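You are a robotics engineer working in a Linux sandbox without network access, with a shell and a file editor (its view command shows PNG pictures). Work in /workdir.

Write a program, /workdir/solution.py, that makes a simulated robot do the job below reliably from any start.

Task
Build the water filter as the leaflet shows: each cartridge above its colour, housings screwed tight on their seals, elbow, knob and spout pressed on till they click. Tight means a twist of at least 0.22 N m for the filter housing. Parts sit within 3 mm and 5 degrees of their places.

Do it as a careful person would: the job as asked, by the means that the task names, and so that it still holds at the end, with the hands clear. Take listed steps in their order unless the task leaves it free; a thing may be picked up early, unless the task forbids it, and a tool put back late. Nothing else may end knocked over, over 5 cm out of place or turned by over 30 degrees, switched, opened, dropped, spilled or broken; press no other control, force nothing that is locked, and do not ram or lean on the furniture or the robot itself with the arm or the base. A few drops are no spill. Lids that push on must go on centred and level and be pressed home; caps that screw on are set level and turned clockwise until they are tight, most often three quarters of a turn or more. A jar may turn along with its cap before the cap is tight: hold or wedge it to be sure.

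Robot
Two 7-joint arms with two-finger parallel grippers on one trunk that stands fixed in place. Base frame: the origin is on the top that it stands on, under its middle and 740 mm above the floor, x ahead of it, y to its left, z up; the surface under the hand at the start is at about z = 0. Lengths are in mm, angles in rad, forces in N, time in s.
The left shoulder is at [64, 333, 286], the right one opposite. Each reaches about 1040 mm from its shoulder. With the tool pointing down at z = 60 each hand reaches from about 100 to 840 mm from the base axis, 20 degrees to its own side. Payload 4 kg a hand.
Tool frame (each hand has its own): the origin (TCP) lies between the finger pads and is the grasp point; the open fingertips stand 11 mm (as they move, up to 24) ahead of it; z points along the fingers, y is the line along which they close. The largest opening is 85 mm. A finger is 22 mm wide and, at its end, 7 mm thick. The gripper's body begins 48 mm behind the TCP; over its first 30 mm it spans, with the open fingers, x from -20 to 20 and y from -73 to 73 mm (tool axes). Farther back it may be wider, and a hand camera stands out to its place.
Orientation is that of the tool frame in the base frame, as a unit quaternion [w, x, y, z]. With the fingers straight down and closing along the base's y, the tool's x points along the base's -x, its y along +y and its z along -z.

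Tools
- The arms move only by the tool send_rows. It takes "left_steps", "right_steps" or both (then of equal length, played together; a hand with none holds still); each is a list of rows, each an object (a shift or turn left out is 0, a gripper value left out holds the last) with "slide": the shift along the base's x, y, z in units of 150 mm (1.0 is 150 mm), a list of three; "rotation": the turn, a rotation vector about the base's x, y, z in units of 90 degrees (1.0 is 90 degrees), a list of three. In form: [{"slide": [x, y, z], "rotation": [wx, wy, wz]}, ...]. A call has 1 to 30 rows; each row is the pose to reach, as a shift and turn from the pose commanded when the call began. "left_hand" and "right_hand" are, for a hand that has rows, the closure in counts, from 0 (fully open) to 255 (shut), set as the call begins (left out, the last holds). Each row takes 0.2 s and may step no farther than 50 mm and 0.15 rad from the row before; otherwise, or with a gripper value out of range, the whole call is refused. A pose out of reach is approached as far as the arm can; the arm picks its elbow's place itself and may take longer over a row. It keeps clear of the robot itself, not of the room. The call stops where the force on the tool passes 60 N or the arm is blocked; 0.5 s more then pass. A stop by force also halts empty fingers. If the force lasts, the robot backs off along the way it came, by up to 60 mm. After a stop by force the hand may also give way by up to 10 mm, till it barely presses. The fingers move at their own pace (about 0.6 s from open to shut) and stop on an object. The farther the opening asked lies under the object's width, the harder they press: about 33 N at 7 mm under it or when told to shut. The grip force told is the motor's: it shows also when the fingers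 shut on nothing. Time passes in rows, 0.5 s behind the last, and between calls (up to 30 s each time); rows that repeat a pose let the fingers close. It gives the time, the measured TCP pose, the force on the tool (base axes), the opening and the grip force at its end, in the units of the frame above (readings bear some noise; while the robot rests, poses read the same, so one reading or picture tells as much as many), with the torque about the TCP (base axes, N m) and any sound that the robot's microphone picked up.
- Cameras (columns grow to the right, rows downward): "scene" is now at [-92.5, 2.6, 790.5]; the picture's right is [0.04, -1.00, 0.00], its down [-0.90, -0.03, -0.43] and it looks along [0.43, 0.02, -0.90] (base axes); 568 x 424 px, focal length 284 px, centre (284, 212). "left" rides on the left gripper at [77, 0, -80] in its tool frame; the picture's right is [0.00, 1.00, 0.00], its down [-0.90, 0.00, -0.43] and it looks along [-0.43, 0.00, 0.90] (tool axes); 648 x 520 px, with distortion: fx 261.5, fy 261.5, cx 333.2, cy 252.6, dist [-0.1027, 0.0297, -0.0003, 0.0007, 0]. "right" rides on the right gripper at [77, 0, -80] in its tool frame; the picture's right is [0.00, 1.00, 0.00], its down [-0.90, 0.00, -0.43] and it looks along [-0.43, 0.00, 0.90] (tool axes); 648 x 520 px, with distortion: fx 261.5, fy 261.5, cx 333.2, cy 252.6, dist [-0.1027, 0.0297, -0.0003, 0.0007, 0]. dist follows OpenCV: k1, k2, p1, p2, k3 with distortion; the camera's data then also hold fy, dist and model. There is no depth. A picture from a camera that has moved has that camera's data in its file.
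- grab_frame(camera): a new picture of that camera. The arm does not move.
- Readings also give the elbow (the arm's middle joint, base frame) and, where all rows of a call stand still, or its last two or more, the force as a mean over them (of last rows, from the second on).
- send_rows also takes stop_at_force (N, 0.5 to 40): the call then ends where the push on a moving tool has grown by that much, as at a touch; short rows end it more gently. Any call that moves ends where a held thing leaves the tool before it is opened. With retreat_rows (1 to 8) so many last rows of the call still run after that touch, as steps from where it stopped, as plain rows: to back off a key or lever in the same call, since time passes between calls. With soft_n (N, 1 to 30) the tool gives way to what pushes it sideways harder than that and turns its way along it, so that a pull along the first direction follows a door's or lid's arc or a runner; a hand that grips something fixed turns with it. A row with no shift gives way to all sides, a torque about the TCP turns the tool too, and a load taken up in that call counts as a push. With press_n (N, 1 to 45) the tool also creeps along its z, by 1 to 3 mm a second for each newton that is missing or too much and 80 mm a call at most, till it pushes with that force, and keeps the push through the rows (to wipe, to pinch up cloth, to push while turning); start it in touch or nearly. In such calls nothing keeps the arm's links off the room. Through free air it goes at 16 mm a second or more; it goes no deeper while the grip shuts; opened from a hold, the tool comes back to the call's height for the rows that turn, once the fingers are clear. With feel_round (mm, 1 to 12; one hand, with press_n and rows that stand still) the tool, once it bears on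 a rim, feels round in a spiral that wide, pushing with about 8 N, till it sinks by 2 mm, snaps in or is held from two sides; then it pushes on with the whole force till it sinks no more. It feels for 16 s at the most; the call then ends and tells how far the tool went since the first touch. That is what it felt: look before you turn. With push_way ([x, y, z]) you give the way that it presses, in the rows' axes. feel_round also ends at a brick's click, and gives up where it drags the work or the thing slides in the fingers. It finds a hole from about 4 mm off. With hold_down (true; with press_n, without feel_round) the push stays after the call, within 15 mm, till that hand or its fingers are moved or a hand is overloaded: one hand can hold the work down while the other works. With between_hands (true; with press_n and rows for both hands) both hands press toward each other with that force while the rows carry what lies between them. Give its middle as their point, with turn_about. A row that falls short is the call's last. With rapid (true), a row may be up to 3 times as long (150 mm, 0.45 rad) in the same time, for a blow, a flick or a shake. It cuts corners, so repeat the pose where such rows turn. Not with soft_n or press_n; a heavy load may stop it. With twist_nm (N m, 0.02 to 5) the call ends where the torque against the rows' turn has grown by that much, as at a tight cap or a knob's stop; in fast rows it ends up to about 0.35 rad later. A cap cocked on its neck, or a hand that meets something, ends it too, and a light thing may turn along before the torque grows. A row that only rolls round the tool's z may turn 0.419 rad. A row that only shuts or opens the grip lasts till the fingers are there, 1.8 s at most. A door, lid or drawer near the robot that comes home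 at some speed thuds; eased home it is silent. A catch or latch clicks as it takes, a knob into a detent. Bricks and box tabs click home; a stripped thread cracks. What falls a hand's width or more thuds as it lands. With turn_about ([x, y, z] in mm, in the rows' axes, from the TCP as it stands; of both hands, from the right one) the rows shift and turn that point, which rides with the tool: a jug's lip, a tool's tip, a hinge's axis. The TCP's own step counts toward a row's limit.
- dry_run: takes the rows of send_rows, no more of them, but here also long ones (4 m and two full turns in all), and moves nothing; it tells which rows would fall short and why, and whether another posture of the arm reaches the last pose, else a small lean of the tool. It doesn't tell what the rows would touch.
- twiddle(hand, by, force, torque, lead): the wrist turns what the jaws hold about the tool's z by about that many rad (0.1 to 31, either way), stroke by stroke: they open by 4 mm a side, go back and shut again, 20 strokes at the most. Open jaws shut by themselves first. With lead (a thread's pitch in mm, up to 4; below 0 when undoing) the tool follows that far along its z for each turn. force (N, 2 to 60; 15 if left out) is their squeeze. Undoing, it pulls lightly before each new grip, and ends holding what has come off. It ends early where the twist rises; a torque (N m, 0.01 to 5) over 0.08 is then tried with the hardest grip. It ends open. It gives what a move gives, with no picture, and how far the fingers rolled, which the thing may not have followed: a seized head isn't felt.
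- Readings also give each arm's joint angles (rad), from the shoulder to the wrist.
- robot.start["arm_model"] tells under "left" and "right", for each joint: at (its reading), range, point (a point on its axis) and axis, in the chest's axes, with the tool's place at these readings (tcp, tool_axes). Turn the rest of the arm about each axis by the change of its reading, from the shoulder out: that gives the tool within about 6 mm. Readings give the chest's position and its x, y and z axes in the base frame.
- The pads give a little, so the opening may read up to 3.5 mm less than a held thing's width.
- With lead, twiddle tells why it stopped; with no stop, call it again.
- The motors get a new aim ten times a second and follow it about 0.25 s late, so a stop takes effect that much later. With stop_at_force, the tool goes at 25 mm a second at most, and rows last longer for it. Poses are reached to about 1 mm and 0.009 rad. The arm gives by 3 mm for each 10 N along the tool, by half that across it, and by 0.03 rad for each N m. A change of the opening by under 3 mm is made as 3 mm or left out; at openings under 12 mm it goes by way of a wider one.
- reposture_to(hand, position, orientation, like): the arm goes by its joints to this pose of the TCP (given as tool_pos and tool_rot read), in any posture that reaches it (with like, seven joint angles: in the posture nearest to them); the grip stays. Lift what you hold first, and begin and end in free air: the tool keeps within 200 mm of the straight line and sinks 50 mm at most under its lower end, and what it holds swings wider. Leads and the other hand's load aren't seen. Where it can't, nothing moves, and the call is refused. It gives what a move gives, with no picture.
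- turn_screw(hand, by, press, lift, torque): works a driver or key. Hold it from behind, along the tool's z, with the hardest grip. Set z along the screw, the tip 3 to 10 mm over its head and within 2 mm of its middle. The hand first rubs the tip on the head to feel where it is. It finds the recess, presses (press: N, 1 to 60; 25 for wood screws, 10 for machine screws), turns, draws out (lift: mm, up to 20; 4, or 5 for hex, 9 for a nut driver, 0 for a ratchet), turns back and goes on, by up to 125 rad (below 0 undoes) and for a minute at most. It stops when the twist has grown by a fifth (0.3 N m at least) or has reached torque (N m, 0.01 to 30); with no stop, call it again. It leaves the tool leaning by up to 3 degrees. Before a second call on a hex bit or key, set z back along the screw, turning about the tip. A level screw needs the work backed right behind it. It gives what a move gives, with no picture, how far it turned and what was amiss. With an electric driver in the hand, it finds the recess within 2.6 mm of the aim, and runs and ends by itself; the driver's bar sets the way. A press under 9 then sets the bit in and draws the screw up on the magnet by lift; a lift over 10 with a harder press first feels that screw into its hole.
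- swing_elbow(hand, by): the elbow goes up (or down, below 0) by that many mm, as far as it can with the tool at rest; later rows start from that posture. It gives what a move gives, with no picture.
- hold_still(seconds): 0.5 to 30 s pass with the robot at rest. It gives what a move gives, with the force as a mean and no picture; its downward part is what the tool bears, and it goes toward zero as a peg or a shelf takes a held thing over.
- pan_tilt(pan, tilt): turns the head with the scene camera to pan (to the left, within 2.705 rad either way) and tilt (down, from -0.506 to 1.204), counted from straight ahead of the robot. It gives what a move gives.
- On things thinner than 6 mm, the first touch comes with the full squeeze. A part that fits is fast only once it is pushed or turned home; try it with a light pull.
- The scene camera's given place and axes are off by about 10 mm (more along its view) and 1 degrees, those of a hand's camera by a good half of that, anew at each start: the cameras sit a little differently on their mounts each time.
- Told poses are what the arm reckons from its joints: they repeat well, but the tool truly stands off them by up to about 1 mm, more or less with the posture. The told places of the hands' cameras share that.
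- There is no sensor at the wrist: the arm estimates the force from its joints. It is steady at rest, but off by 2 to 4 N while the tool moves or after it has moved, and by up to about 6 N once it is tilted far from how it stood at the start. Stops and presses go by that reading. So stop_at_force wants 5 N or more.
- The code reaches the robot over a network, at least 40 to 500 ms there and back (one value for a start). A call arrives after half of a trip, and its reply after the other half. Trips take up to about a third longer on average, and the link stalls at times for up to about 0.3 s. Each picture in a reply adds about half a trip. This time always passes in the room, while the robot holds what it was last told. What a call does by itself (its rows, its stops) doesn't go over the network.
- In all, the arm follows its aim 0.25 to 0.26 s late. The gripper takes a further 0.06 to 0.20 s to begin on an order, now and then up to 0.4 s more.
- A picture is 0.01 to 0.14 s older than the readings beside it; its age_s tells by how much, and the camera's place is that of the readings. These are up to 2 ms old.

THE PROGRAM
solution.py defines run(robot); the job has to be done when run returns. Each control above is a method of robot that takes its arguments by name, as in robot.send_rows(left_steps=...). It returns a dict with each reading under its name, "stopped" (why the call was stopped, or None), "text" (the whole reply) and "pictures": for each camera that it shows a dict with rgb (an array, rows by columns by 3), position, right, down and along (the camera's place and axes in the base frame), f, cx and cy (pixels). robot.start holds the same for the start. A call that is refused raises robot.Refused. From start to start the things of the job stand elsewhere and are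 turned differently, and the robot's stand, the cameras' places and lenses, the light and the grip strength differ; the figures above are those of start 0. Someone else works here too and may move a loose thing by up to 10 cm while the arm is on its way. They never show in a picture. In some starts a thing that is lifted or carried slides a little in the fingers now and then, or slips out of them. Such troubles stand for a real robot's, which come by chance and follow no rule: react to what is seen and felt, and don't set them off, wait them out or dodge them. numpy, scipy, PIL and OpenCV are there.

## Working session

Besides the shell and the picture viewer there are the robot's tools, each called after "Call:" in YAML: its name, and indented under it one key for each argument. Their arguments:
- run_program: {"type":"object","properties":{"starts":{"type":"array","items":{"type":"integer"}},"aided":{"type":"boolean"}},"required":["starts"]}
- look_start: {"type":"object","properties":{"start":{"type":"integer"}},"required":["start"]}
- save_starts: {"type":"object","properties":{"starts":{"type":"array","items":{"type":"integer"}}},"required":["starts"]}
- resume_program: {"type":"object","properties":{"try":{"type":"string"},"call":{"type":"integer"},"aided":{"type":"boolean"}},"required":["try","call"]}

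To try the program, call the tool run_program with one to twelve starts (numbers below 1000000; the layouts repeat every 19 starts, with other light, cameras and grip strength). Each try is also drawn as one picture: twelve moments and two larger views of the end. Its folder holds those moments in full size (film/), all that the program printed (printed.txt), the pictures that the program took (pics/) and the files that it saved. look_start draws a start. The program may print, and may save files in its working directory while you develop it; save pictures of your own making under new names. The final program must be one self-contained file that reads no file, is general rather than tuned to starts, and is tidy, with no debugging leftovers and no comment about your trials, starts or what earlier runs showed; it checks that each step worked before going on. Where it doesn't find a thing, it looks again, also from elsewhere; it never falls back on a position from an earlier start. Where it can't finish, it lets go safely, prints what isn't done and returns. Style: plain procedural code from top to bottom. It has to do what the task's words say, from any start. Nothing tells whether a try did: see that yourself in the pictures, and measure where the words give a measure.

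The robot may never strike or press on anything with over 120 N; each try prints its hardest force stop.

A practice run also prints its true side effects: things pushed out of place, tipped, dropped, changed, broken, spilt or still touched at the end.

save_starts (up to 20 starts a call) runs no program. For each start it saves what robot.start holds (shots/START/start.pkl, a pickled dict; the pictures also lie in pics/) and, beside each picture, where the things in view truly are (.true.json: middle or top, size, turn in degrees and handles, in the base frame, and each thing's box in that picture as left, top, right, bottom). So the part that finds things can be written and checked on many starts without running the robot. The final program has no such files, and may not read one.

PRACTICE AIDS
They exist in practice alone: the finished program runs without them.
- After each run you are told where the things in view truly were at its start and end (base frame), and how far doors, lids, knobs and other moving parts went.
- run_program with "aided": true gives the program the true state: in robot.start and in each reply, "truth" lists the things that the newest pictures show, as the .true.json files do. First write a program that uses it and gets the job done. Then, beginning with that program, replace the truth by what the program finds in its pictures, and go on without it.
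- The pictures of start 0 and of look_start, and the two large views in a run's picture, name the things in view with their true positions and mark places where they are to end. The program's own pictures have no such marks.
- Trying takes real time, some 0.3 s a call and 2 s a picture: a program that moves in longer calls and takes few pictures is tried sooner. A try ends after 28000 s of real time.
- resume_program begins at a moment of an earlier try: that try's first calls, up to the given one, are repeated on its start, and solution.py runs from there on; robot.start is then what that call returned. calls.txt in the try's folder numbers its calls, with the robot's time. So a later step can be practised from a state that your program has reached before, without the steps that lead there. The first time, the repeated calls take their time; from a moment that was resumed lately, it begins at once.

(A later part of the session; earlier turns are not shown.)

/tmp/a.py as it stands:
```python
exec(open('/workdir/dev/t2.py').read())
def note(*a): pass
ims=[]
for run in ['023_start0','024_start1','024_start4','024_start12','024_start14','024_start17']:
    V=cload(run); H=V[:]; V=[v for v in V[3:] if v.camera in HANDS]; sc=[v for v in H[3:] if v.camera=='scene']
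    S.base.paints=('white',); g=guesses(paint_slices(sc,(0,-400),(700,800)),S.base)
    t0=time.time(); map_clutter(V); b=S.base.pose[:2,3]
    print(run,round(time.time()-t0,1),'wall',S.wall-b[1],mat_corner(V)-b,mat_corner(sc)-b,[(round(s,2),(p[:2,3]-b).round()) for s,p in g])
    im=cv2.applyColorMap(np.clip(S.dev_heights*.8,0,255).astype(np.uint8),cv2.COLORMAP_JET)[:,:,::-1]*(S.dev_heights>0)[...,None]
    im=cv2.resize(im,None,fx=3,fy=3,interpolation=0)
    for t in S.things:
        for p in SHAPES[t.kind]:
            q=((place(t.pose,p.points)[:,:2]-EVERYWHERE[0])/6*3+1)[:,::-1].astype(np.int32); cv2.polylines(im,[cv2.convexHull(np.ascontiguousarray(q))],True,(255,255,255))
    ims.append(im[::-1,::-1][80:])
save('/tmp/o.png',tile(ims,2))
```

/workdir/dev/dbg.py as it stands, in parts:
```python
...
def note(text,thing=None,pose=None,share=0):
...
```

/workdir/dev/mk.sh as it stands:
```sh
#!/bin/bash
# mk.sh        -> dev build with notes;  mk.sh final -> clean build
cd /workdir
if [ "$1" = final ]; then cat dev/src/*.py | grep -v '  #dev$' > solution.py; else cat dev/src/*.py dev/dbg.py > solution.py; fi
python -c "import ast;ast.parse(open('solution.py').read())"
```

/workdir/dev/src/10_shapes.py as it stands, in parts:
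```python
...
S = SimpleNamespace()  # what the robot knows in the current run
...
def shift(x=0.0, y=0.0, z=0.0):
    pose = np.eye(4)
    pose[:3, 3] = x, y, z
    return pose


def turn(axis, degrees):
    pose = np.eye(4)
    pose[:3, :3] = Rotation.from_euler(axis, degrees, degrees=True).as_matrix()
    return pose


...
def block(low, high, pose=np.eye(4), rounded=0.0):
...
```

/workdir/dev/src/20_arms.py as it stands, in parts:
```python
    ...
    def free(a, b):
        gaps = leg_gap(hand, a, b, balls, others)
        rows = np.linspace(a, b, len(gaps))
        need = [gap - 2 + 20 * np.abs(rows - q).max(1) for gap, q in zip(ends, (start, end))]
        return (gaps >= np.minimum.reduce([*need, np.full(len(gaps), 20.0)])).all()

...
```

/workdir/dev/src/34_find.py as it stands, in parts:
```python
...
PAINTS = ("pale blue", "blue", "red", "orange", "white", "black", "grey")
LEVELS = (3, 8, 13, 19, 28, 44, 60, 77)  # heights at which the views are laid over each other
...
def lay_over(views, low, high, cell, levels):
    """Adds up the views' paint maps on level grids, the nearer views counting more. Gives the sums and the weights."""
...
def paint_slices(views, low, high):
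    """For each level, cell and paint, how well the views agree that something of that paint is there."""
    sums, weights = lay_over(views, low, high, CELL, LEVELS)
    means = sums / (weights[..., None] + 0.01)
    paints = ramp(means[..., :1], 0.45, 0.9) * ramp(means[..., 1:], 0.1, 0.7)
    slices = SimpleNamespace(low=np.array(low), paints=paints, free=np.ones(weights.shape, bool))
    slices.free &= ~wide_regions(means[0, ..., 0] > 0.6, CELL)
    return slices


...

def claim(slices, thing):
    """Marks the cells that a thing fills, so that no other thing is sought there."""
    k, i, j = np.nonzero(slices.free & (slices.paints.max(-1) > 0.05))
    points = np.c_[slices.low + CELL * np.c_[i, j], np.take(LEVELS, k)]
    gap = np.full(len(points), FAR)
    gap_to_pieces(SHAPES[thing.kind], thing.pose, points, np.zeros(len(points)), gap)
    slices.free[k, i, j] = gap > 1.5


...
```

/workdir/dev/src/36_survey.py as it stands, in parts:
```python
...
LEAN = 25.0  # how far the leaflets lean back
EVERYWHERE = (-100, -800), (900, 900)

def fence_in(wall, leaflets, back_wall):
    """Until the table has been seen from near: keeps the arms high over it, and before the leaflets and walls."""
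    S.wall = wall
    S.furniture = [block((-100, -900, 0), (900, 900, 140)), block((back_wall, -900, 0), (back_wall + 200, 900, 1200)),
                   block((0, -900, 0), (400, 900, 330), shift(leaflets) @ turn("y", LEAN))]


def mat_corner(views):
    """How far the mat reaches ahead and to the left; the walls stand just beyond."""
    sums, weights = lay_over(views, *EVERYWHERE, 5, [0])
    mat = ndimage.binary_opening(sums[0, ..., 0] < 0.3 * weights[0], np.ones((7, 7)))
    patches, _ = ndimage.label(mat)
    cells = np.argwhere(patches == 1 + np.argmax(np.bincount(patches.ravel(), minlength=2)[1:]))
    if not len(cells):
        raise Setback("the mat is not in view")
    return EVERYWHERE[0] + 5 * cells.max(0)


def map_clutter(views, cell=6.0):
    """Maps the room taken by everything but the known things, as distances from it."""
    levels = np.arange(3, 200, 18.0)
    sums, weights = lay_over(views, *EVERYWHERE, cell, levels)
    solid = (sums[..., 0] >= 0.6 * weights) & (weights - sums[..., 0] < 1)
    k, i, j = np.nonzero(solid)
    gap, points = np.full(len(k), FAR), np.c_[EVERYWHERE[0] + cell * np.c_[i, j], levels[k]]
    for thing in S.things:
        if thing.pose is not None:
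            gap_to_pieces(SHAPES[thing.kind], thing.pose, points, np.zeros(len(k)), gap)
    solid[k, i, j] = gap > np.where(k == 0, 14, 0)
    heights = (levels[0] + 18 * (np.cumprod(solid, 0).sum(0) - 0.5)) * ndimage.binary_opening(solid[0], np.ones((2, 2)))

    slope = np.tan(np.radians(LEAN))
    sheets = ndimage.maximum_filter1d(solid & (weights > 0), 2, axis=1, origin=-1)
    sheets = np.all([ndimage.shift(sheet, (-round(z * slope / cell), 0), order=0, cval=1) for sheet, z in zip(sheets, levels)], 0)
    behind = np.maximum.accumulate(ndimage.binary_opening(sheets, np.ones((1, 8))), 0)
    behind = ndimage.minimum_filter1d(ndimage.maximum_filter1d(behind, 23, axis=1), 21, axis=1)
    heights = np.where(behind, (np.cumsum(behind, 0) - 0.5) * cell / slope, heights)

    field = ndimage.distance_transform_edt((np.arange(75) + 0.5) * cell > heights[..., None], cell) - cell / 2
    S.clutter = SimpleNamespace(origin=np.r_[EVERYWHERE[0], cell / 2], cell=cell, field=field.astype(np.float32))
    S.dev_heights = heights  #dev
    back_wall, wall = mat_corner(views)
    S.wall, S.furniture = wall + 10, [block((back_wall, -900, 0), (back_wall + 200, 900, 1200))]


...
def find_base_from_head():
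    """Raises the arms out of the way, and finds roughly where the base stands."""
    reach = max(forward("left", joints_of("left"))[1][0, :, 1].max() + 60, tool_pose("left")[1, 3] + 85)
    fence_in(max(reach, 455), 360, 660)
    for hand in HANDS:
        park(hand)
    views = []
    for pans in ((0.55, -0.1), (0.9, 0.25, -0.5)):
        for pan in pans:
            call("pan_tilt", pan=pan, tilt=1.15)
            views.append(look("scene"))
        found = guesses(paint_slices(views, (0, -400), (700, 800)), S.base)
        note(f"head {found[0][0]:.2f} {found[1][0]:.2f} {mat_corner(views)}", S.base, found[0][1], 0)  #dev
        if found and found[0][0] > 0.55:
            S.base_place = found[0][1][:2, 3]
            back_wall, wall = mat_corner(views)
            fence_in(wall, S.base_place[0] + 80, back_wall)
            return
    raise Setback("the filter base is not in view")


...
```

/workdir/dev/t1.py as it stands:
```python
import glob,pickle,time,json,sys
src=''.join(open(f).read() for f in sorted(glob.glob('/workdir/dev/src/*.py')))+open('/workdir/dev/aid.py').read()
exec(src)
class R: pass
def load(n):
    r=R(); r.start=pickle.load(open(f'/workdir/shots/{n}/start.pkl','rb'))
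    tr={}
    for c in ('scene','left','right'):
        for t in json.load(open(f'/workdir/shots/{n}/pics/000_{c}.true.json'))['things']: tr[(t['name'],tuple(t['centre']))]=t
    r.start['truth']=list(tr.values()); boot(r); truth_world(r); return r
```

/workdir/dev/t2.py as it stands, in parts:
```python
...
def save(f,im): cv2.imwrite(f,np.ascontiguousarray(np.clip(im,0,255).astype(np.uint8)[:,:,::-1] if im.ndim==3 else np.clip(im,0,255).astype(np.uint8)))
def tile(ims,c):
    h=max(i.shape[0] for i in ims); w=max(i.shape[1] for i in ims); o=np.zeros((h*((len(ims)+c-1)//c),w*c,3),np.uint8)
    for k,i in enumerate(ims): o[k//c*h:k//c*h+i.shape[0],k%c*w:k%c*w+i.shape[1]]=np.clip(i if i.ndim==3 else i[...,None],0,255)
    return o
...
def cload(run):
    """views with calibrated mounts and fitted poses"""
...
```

View /tmp/o.png

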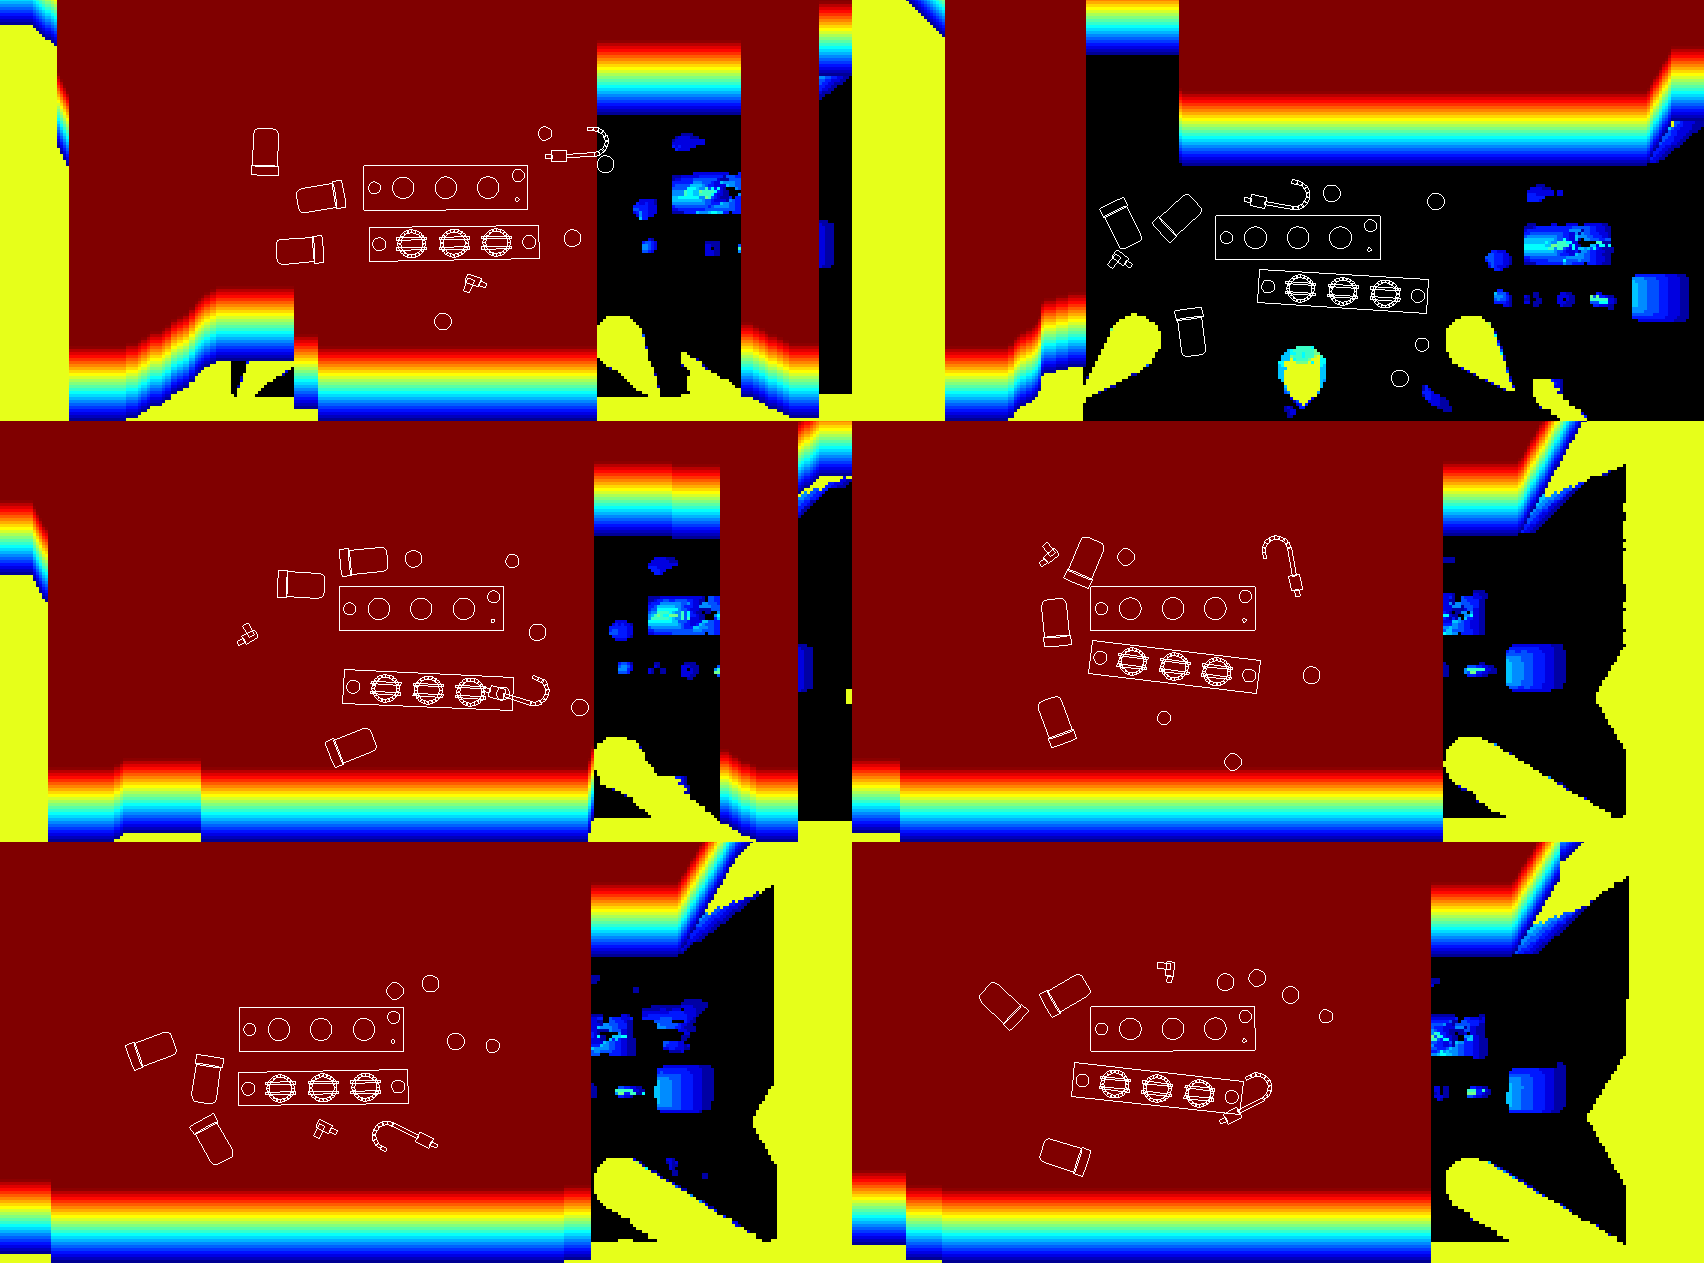

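```bash
cd /workdir; cat > /tmp/b.py <<'E'
exec(open('/workdir/dev/t2.py').read())
ims=[]
for run in ['023_start0','024_start1','024_start12','024_start14']:
    V=cload(run); sc=[v for v in V[3:] if v.camera=='scene']
    sl=paint_slices(sc,(0,-400),(700,800)); sums,w=lay_over(sc,(0,-400),(700,800),2,[3])
    ims+=[255*x[::-1,::-1] for x in (sums[0,...,0]/(w[0]+1e-3),sl.paints[4,...,4]*(0.5+.5*sl.free[4]),sl.paints[1,...,3])]
save('/tmp/o.png',cv2.resize(tile(ims,3),None,fx=.8,fy=.8,interpolation=cv2.INTER_AREA))
E
python /tmp/b.py
```

```text
(no output)
```

View /tmp/o.png

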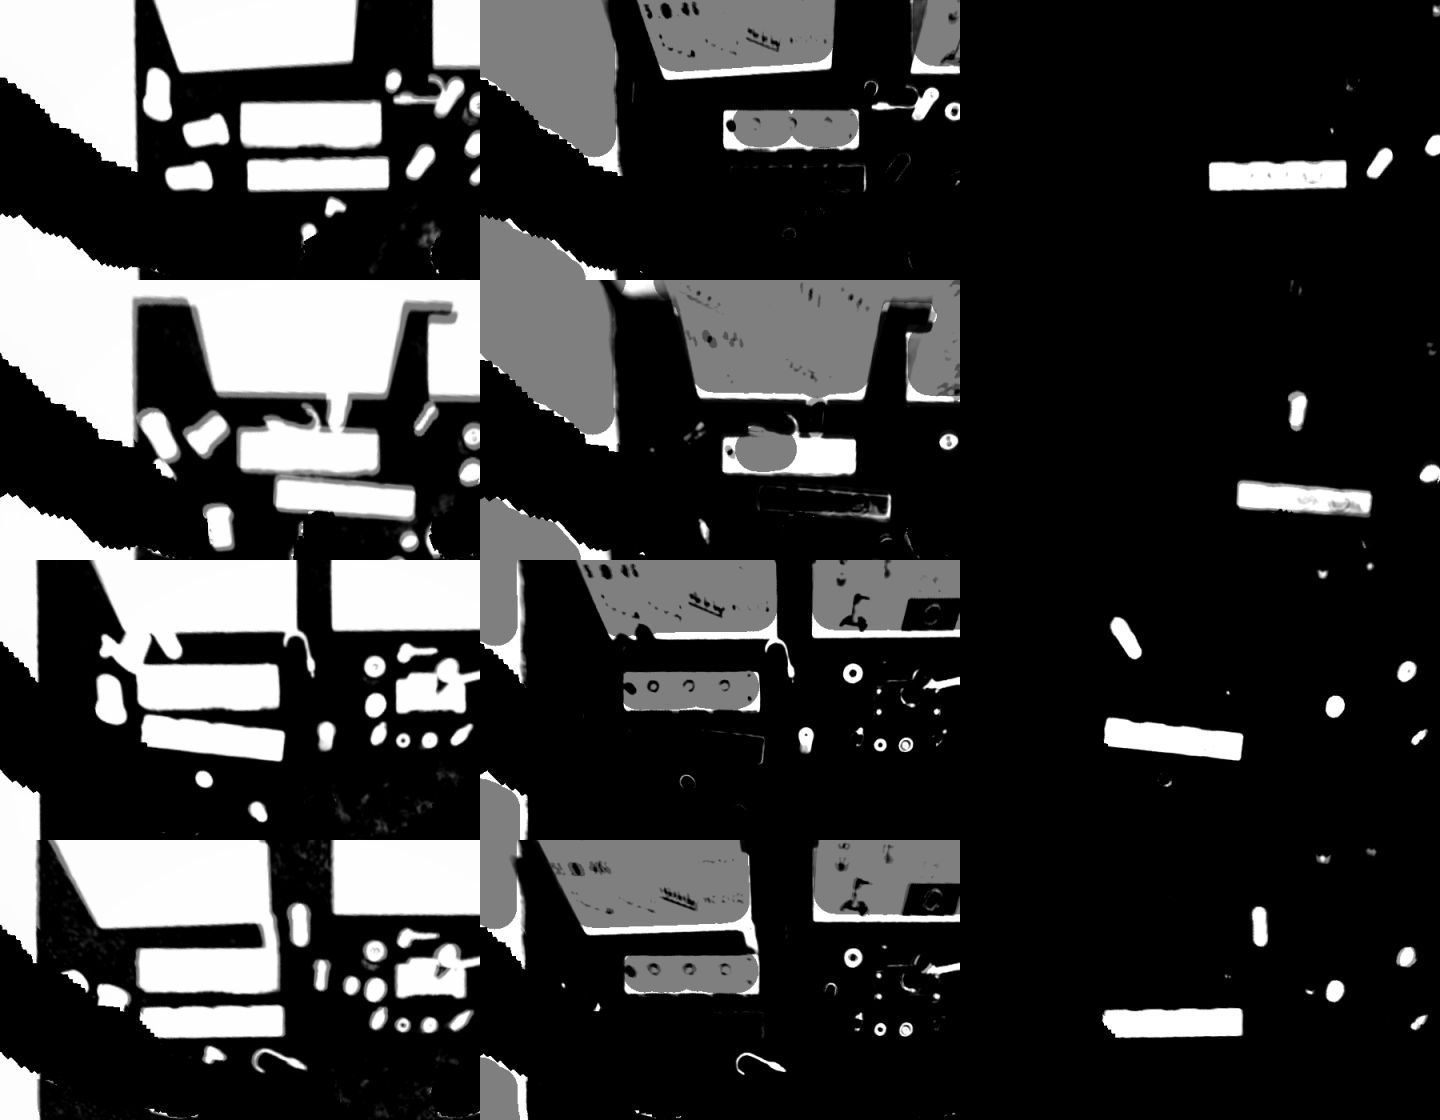

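```bash
cd /workdir; python - <<'E'
p='/workdir/dev/src/34_find.py'; s=open(p).read()
a=s.index('    slices = SimpleNamespace(low=np.array(low)'); b=s.index('def claim')
s=s[:a]+'''    dull = (means[0, ..., 0] > 0.6) & (means[0, ..., 1 + PAINTS.index("orange")] < 0.5)
    wide = cv2.morphologyEx(cv2.medianBlur(dull.astype(np.uint8), 7), cv2.MORPH_OPEN, np.ones((71, 71), np.uint8))  # leaflets, walls
    return SimpleNamespace(low=np.array(low), paints=paints, free=np.array([wide == 0] * len(LEVELS)))


'''+s[b:]
open(p,'w').write(s)
p='/workdir/dev/src/36_survey.py'; s=open(p).read()
a=s.index('def mat_corner'); b=s.index('def map_clutter')
s=s[:a]+'''def mat_edge(views):
    """How far the mat reaches to the left, where the wall stands."""
    sums, weights = lay_over(views, (100, 0), (600, 1000), 4, [0])
    mat = ndimage.binary_opening(sums[0, ..., 0] < 0.3 * weights[0], np.ones((9, 9)))
    return 4.0 * np.flatnonzero(mat.any(0)).max(initial=100)


'''+s[b:]
s=s.replace('''    sheets = ndimage.maximum_filter1d(solid & (weights > 0), 2, axis=1, origin=-1)
''','''    sheets = ndimage.maximum_filter1d(solid & (weights > 0), 2, axis=1, origin=-1)
    sheets[:, :int((S.base_place[0] - EVERYWHERE[0][0]) / cell)] = False
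''')
s=s.replace('''    back_wall, wall = mat_corner(views)
    S.wall, S.furniture = wall + 10, [block((back_wall, -900, 0), (back_wall + 200, 900, 1200))]
''','''    S.wall, S.furniture = mat_edge(views) + 10, S.furniture[:1]
''')
s=s.replace('''def fence_in(wall, leaflets, back_wall):
    """Until the table has been seen from near: keeps the arms high over it, and before the leaflets and walls."""
    S.wall = wall
    S.furniture = [block((-100, -900, 0), (900, 900, 140)), block((back_wall, -900, 0), (back_wall + 200, 900, 1200)),
                   block((0, -900, 0), (400, 900, 330), shift(leaflets) @ turn("y", LEAN))]
''','''def fence_in(wall, ahead):
    """Until the table has been seen from near: keeps the arms off the walls, high over the table, and short of
    the leaflets, which stand behind a base that is this far ahead."""
    S.wall = wall
    S.furniture = [block((ahead + 380, -900, 0), (1200, 900, 1200)), block((-100, -900, 0), (900, 900, 140)),
                   block((0, -900, 0), (400, 900, 330), shift(ahead + 80) @ turn("y", LEAN))]
''')
s=s.replace("fence_in(max(reach, 455), 360, 660)","fence_in(max(reach, 455), 280)")
s=s.replace('''            back_wall, wall = mat_corner(views)
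            fence_in(wall, S.base_place[0] + 80, back_wall)
''','''            fence_in(mat_edge(views), S.base_place[0])
''').replace("{mat_corner(views)}","{mat_edge(views)}")
open(p,'w').write(s)
E
sed -i "s/mat_corner(V)-b,mat_corner(sc)-b/mat_edge(sc)-b[1]/; s/t0=time.time(); map_clutter(V); b=S.base.pose\[:2,3\]/t0=time.time(); b=S.base_place=S.base.pose[:2,3]; map_clutter(V)/; s/(round(s,2),/(float(round(s,2)),/; s/'024_start14','024_start17'/'024_start14','024_start10'/" /tmp/a.py; python /tmp/a.py
```

```text
023_start0 7.3 wall 435.5858100772941 449.5858100772941 [(0.71, array([17., 19.])), (0.68, array([ 19., -16.])), (0.6, array([17., 55.]))]
024_start1 7.4 wall 435.9091399200866 445.9091399200866 [(0.76, array([-2., 13.])), (0.64, array([  7., -11.])), (0.61, array([ 2., 41.]))]
024_start4 7.2 wall 438.4575696836537 420.4575696836537 [(0.81, array([ 1., -6.])), (0.71, array([ -3., -33.])), (0.69, array([-1., 22.]))]
024_start12 7.7 wall 437.83321934401965 443.83321934401965 [(0.73, array([10., -7.])), (0.7, array([12., 19.])), (0.62, array([12., 45.]))]
024_start14 8.1 wall 438.454917136081 448.454917136081 [(0.75, array([ 6., 14.])), (0.66, array([  3., -21.])), (0.65, array([ 2., 48.]))]
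024_start10 7.6 wall 439.53835458511435 409.53835458511435 [(0.81, array([ 9., 11.])), (0.74, array([ 11., -15.])), (0.67, array([ 7., 37.]))]
```

View /tmp/o.png

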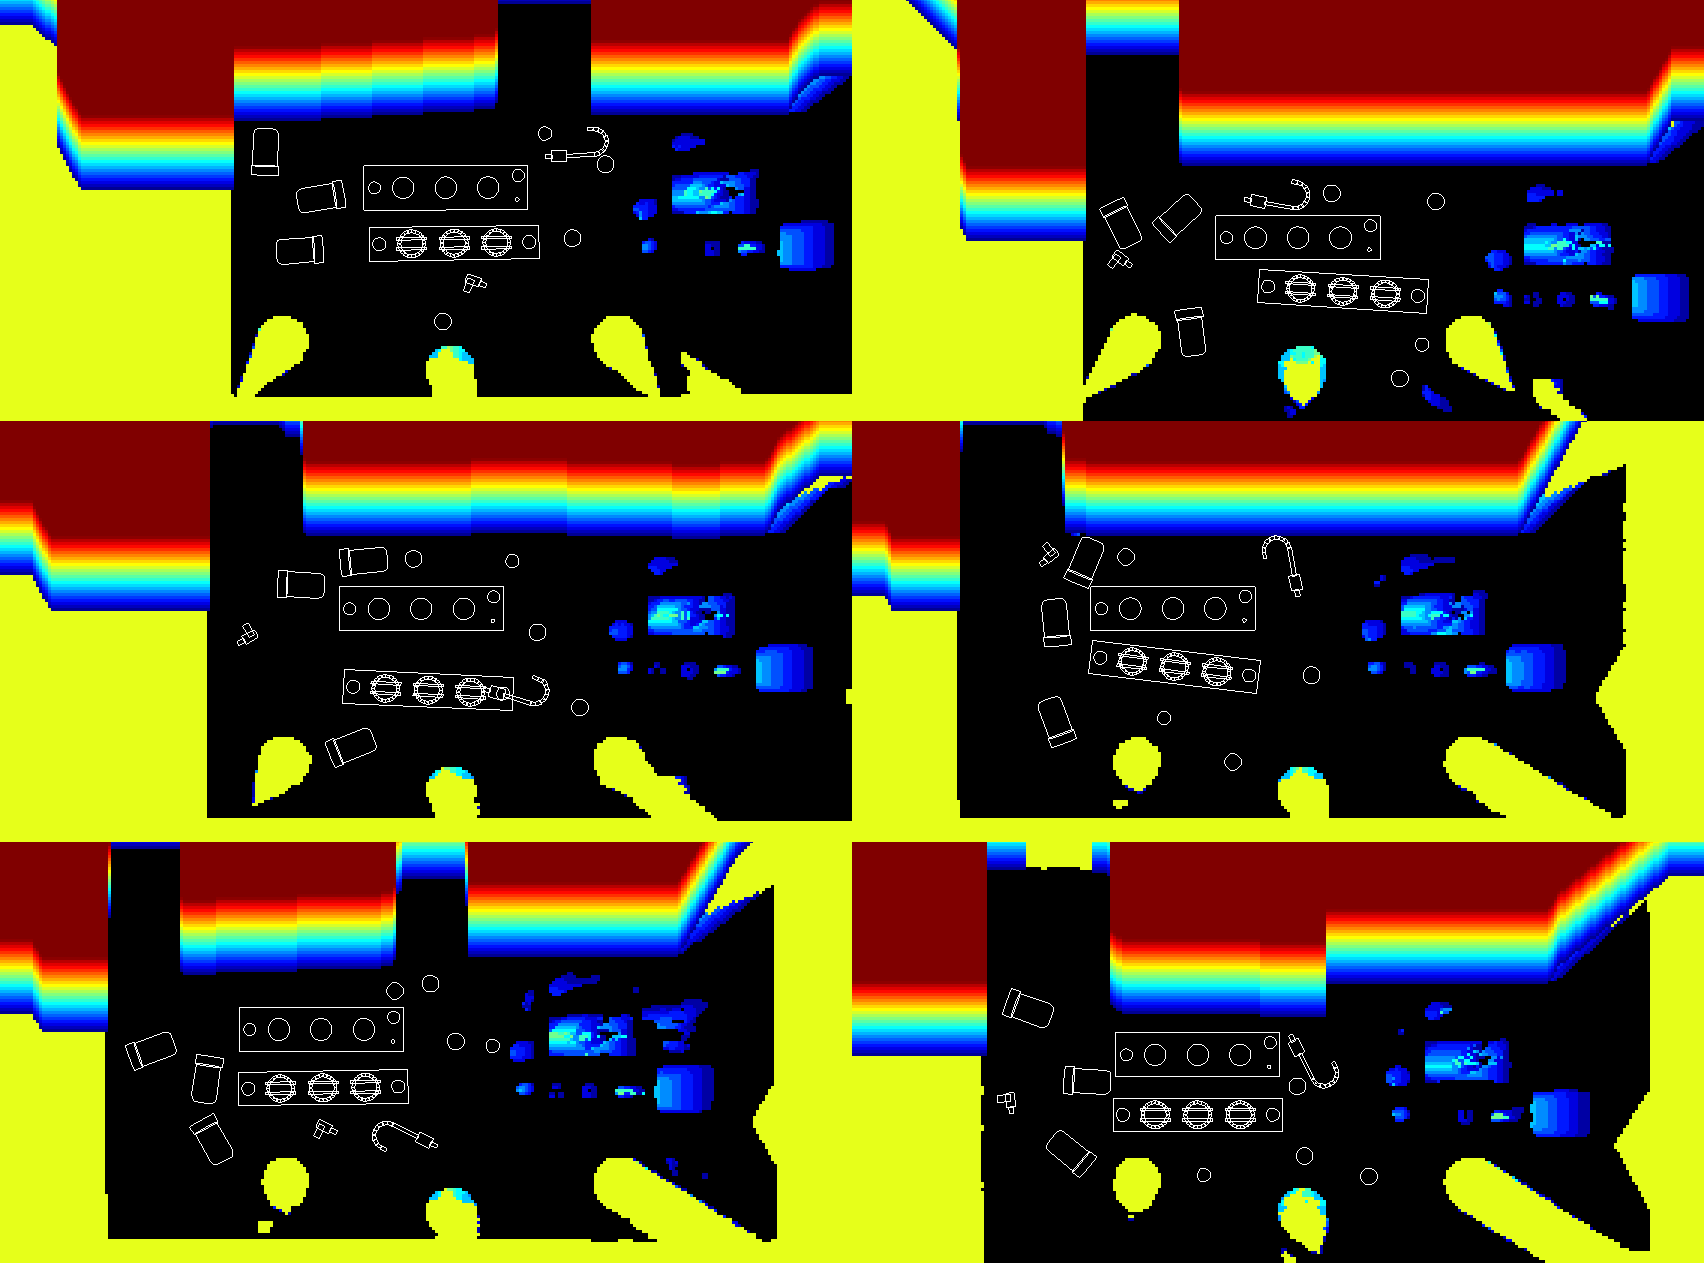

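```bash
cd /workdir; python - <<'E'
p='/workdir/dev/src/36_survey.py'; s=open(p).read()
s=s.replace('''    k, i, j = np.nonzero(solid)
''','''    edge = mat_edge(views)
    solid[:, :, int((edge - EVERYWHERE[0][1]) / cell) - 2:] = False
    k, i, j = np.nonzero(solid)
''')
s=s.replace('''np.ones((2, 2)))

''','''np.ones((2, 2)))
    tall = (heights > 70) & (heights < levels[-1])
    heights = np.maximum(heights, ndimage.maximum_filter(np.minimum(1.5 * heights * tall, 200) * (weights[0] > 0.5), 5))

''')
s=s.replace("maximum_filter1d(behind, 23, axis=1), 21, axis=1)","maximum_filter1d(behind, 15, axis=1), 13, axis=1)")
s=s.replace("S.wall, S.furniture = mat_edge(views) + 10,","S.wall, S.furniture = edge + 15,")
open(p,'w').write(s)
E
dev/mk.sh
```

```text
(no output)
```

Call:
run_program:
  starts: [0,1,2]
  aided: true

```text
start 0: the program ran to its end; ended at 816 s after 398 calls; force stops 0; side effects: none; picture: runs/025_start0/film.png
truly, at the start (base frame, mm): housing seal middle [253.0, 78.0, 19.0], turned -89.0 degrees; sediment cartridge middle [411.0, -310.0, 40.0], turned 155.0 degrees; housing seal middle [254.0, -7.0, 19.0], turned -89.0 degrees; carbon cartridge middle [97.0, 16.0, 40.0], turned 74.0 degrees; housing seal middle [255.0, -92.0, 19.0], turned -89.0 degrees; mineral cartridge middle [263.0, -244.0, 40.0], turned -15.0 degrees; filter housing middle [437.0, 371.0, 26.0], turned -2.0 degrees; filter housing middle [345.0, 261.0, 26.0], turned 100.0 degrees; filter housing middle [239.0, 303.0, 26.0], turned 94.0 degrees; inlet elbow middle [169.0, -48.0, 8.0], turned 158.0 degrees; valve knob middle [473.0, -189.0, 12.0], turned 31.0 degrees; swivel spout middle [452.0, -253.0, 9.0], turned -77.0 degrees; filter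 base middle [365.0, 10.0, 25.0], turned -90.0 degrees; seal board middle [254.0, -7.0, 12.0], turned -89.0 degrees; filter leaflet middle [610.0, 123.0, 133.0], turned -87.0 degrees; tap cover middle [400.0, -385.0, 19.0], turned -90.0 degrees
truly, at the end (base frame, mm): housing seal middle [365.0, 94.0, 37.0], turned -95.0 degrees; sediment cartridge middle [365.0, 95.0, 74.0], turned -170.0 degrees; housing seal middle [365.0, 10.0, 37.0], turned -121.0 degrees; carbon cartridge middle [365.0, 10.0, 74.0], turned 14.0 degrees; housing seal middle [364.0, -74.0, 37.0], turned -65.0 degrees; mineral cartridge middle [341.0, -241.0, 40.0], turned 89.0 degrees; filter housing middle [437.0, 371.0, 26.0], turned -2.0 degrees; filter housing middle [345.0, 261.0, 26.0], turned 100.0 degrees; filter housing middle [239.0, 303.0, 26.0], turned 94.0 degrees; inlet elbow middle [169.0, -48.0, 8.0], turned 158.0 degrees; valve knob middle [473.0, -189.0, 12.0], turned 31.0 degrees; swivel spout middle [452.0, -253.0, 9.0], turned -77.0 degrees
orange cartridge: the orange cartridge does not go down into its place
orange cartridge: the orange cartridge does not go down into its place
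orange cartridge: the orange cartridge does not go down into its place
orange cartridge: the orange cartridge does not go down into its place
orange cartridge: the orange cartridge does not go down into its place
orange cartridge: the orange cartridge does not go down into its place
orange cartridge: the orange cartridge does not go down into its place
Not done: orange cartridge, housing, housing, housing, knob, elbow, spout
real 524 cpu 126

start 1: the program ran to its end; ended at 1138 s after 433 calls; force stops 0; side effects: none; picture: runs/025_start1/film.png
truly, at the start (base frame, mm): housing seal middle [163.0, 5.0, 19.0], turned -94.0 degrees; sediment cartridge middle [-17.0, -194.0, 40.0], turned -36.0 degrees; housing seal middle [158.0, -80.0, 19.0], turned -94.0 degrees; carbon cartridge middle [337.0, -266.0, 40.0], turned -51.0 degrees; housing seal middle [152.0, -165.0, 19.0], turned -94.0 degrees; mineral cartridge middle [353.0, -57.0, 40.0], turned -163.0 degrees; filter housing middle [306.0, 250.0, 26.0], turned -47.0 degrees; filter housing middle [292.0, 362.0, 26.0], turned -154.0 degrees; filter housing middle [76.0, 223.0, 26.0], turned -172.0 degrees; inlet elbow middle [214.0, 365.0, 8.0], turned 141.0 degrees; valve knob middle [51.0, -238.0, 12.0], turned -154.0 degrees; swivel spout middle [353.0, 50.0, 9.0], turned -89.0 degrees; filter leaflet middle [511.0, 29.0, 133.0], turned -90.0 degrees; filter base middle [265.0, 10.0, 25.0], turned -90.0 degrees; seal board middle [158.0, -80.0, 12.0], turned -94.0 degrees; tap cover middle [300.0, -385.0, 19.0], turned -90.0 degrees
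truly, at the end (base frame, mm): housing seal middle [264.0, 95.0, 36.0], turned -122.0 degrees; sediment cartridge middle [264.0, 94.0, 74.0], turned -125.0 degrees; housing seal middle [265.0, 9.0, 36.0], turned -92.0 degrees; carbon cartridge middle [264.0, 10.0, 74.0], turned -83.0 degrees; housing seal middle [265.0, -74.0, 37.0], turned -88.0 degrees; mineral cartridge middle [264.0, -75.0, 74.0], turned -131.0 degrees; filter housing middle [265.0, 10.0, 85.0], turned 139.0 degrees; filter housing middle [265.0, -75.0, 85.0], turned -64.0 degrees; filter housing middle [264.0, 95.0, 85.0], turned -178.0 degrees; inlet elbow middle [214.0, 365.0, 8.0], turned 141.0 degrees; valve knob middle [241.0, -133.0, 50.0], turned -65.0 degrees; swivel spout middle [353.0, 50.0, 9.0], turned -89.0 degrees
elbow: no grip found for the elbow
elbow: no grip found for the elbow
elbow: no grip found for the elbow
elbow: no grip found for the elbow
elbow: no grip found for the elbow
elbow: no grip found for the elbow
elbow: no grip found for the elbow
Not done: elbow, spout
real 781 cpu 255

start 2: the program ran to its end; ended at 617 s after 291 calls; force stops 0; side effects: wf carbon is still touched; picture: runs/025_start2/film.png
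truly, at the start (base frame, mm): housing seal middle [243.0, 120.0, 19.0], turned -95.0 degrees; sediment cartridge middle [182.0, -260.0, 40.0], turned 120.0 degrees; housing seal middle [236.0, 36.0, 19.0], turned -95.0 degrees; carbon cartridge middle [411.0, -179.0, 40.0], turned -152.0 degrees; housing seal middle [228.0, -49.0, 19.0], turned -95.0 degrees; mineral cartridge middle [144.0, -105.0, 40.0], turned 95.0 degrees; filter housing middle [449.0, 365.0, 26.0], turned -116.0 degrees; filter housing middle [165.0, 424.0, 26.0], turned 143.0 degrees; filter housing middle [351.0, 315.0, 26.0], turned 87.0 degrees; inlet elbow middle [136.0, 153.0, 8.0], turned 165.0 degrees; valve knob middle [150.0, -191.0, 12.0], turned 132.0 degrees; swivel spout middle [138.0, -25.0, 9.0], turned 48.0 degrees; filter base middle [365.0, 60.0, 25.0], turned -90.0 degrees; filter leaflet middle [564.0, 55.0, 133.0], turned -92.0 degrees; seal board middle [236.0, 36.0, 12.0], turned -95.0 degrees; tap cover middle [400.0, -335.0, 19.0], turned -90.0 degrees
truly, at the end (base frame, mm): housing seal middle [365.0, 145.0, 43.0], turned -118.0 degrees; sediment cartridge middle [365.0, 144.0, 74.0], turned -106.0 degrees; housing seal middle [365.0, 60.0, 37.0], turned -120.0 degrees; carbon cartridge middle [369.0, -188.0, 40.0], turned -120.0 degrees; housing seal middle [366.0, -25.0, 37.0], turned -121.0 degrees; mineral cartridge middle [144.0, -105.0, 40.0], turned 95.0 degrees; filter housing middle [165.0, 424.0, 26.0], turned 143.0 degrees; filter housing middle [351.0, 315.0, 26.0], turned 87.0 degrees; inlet elbow middle [136.0, 153.0, 8.0], turned 165.0 degrees; valve knob middle [150.0, -191.0, 12.0], turned 132.0 degrees; swivel spout middle [138.0, -25.0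, 9.0], turned 48.0 degrees; tap cover middle [400.0, -335.0, 19.0], turned -90.0 degrees; knurled clamp ring middle [320.0, -340.0, 12.0], turned -90.0 degrees; new tap cartridge middle [243.0, -345.0, 37.0], turned -90.0 degrees; filter base middle [365.0, 60.0, 25.0], turned -90.0 degrees; tap handle middle [450.0, -445.0, 13.0], turned -90.0 degrees
black cartridge: the black cartridge does not go down into its place
black cartridge: the black cartridge does not go down into its place
black cartridge: the black cartridge does not go down into its place
black cartridge: the black cartridge does not go down into its place
black cartridge: the black cartridge does not go down into its place
black cartridge: the black cartridge does not go down into its place
black cartridge: the black cartridge does not go down into its place
Not done: black cartridge, orange cartridge, housing, housing, housing, knob, elbow, spout
Could not draw back: the black cartridge does not go down into its place
real 409 cpu 113
```

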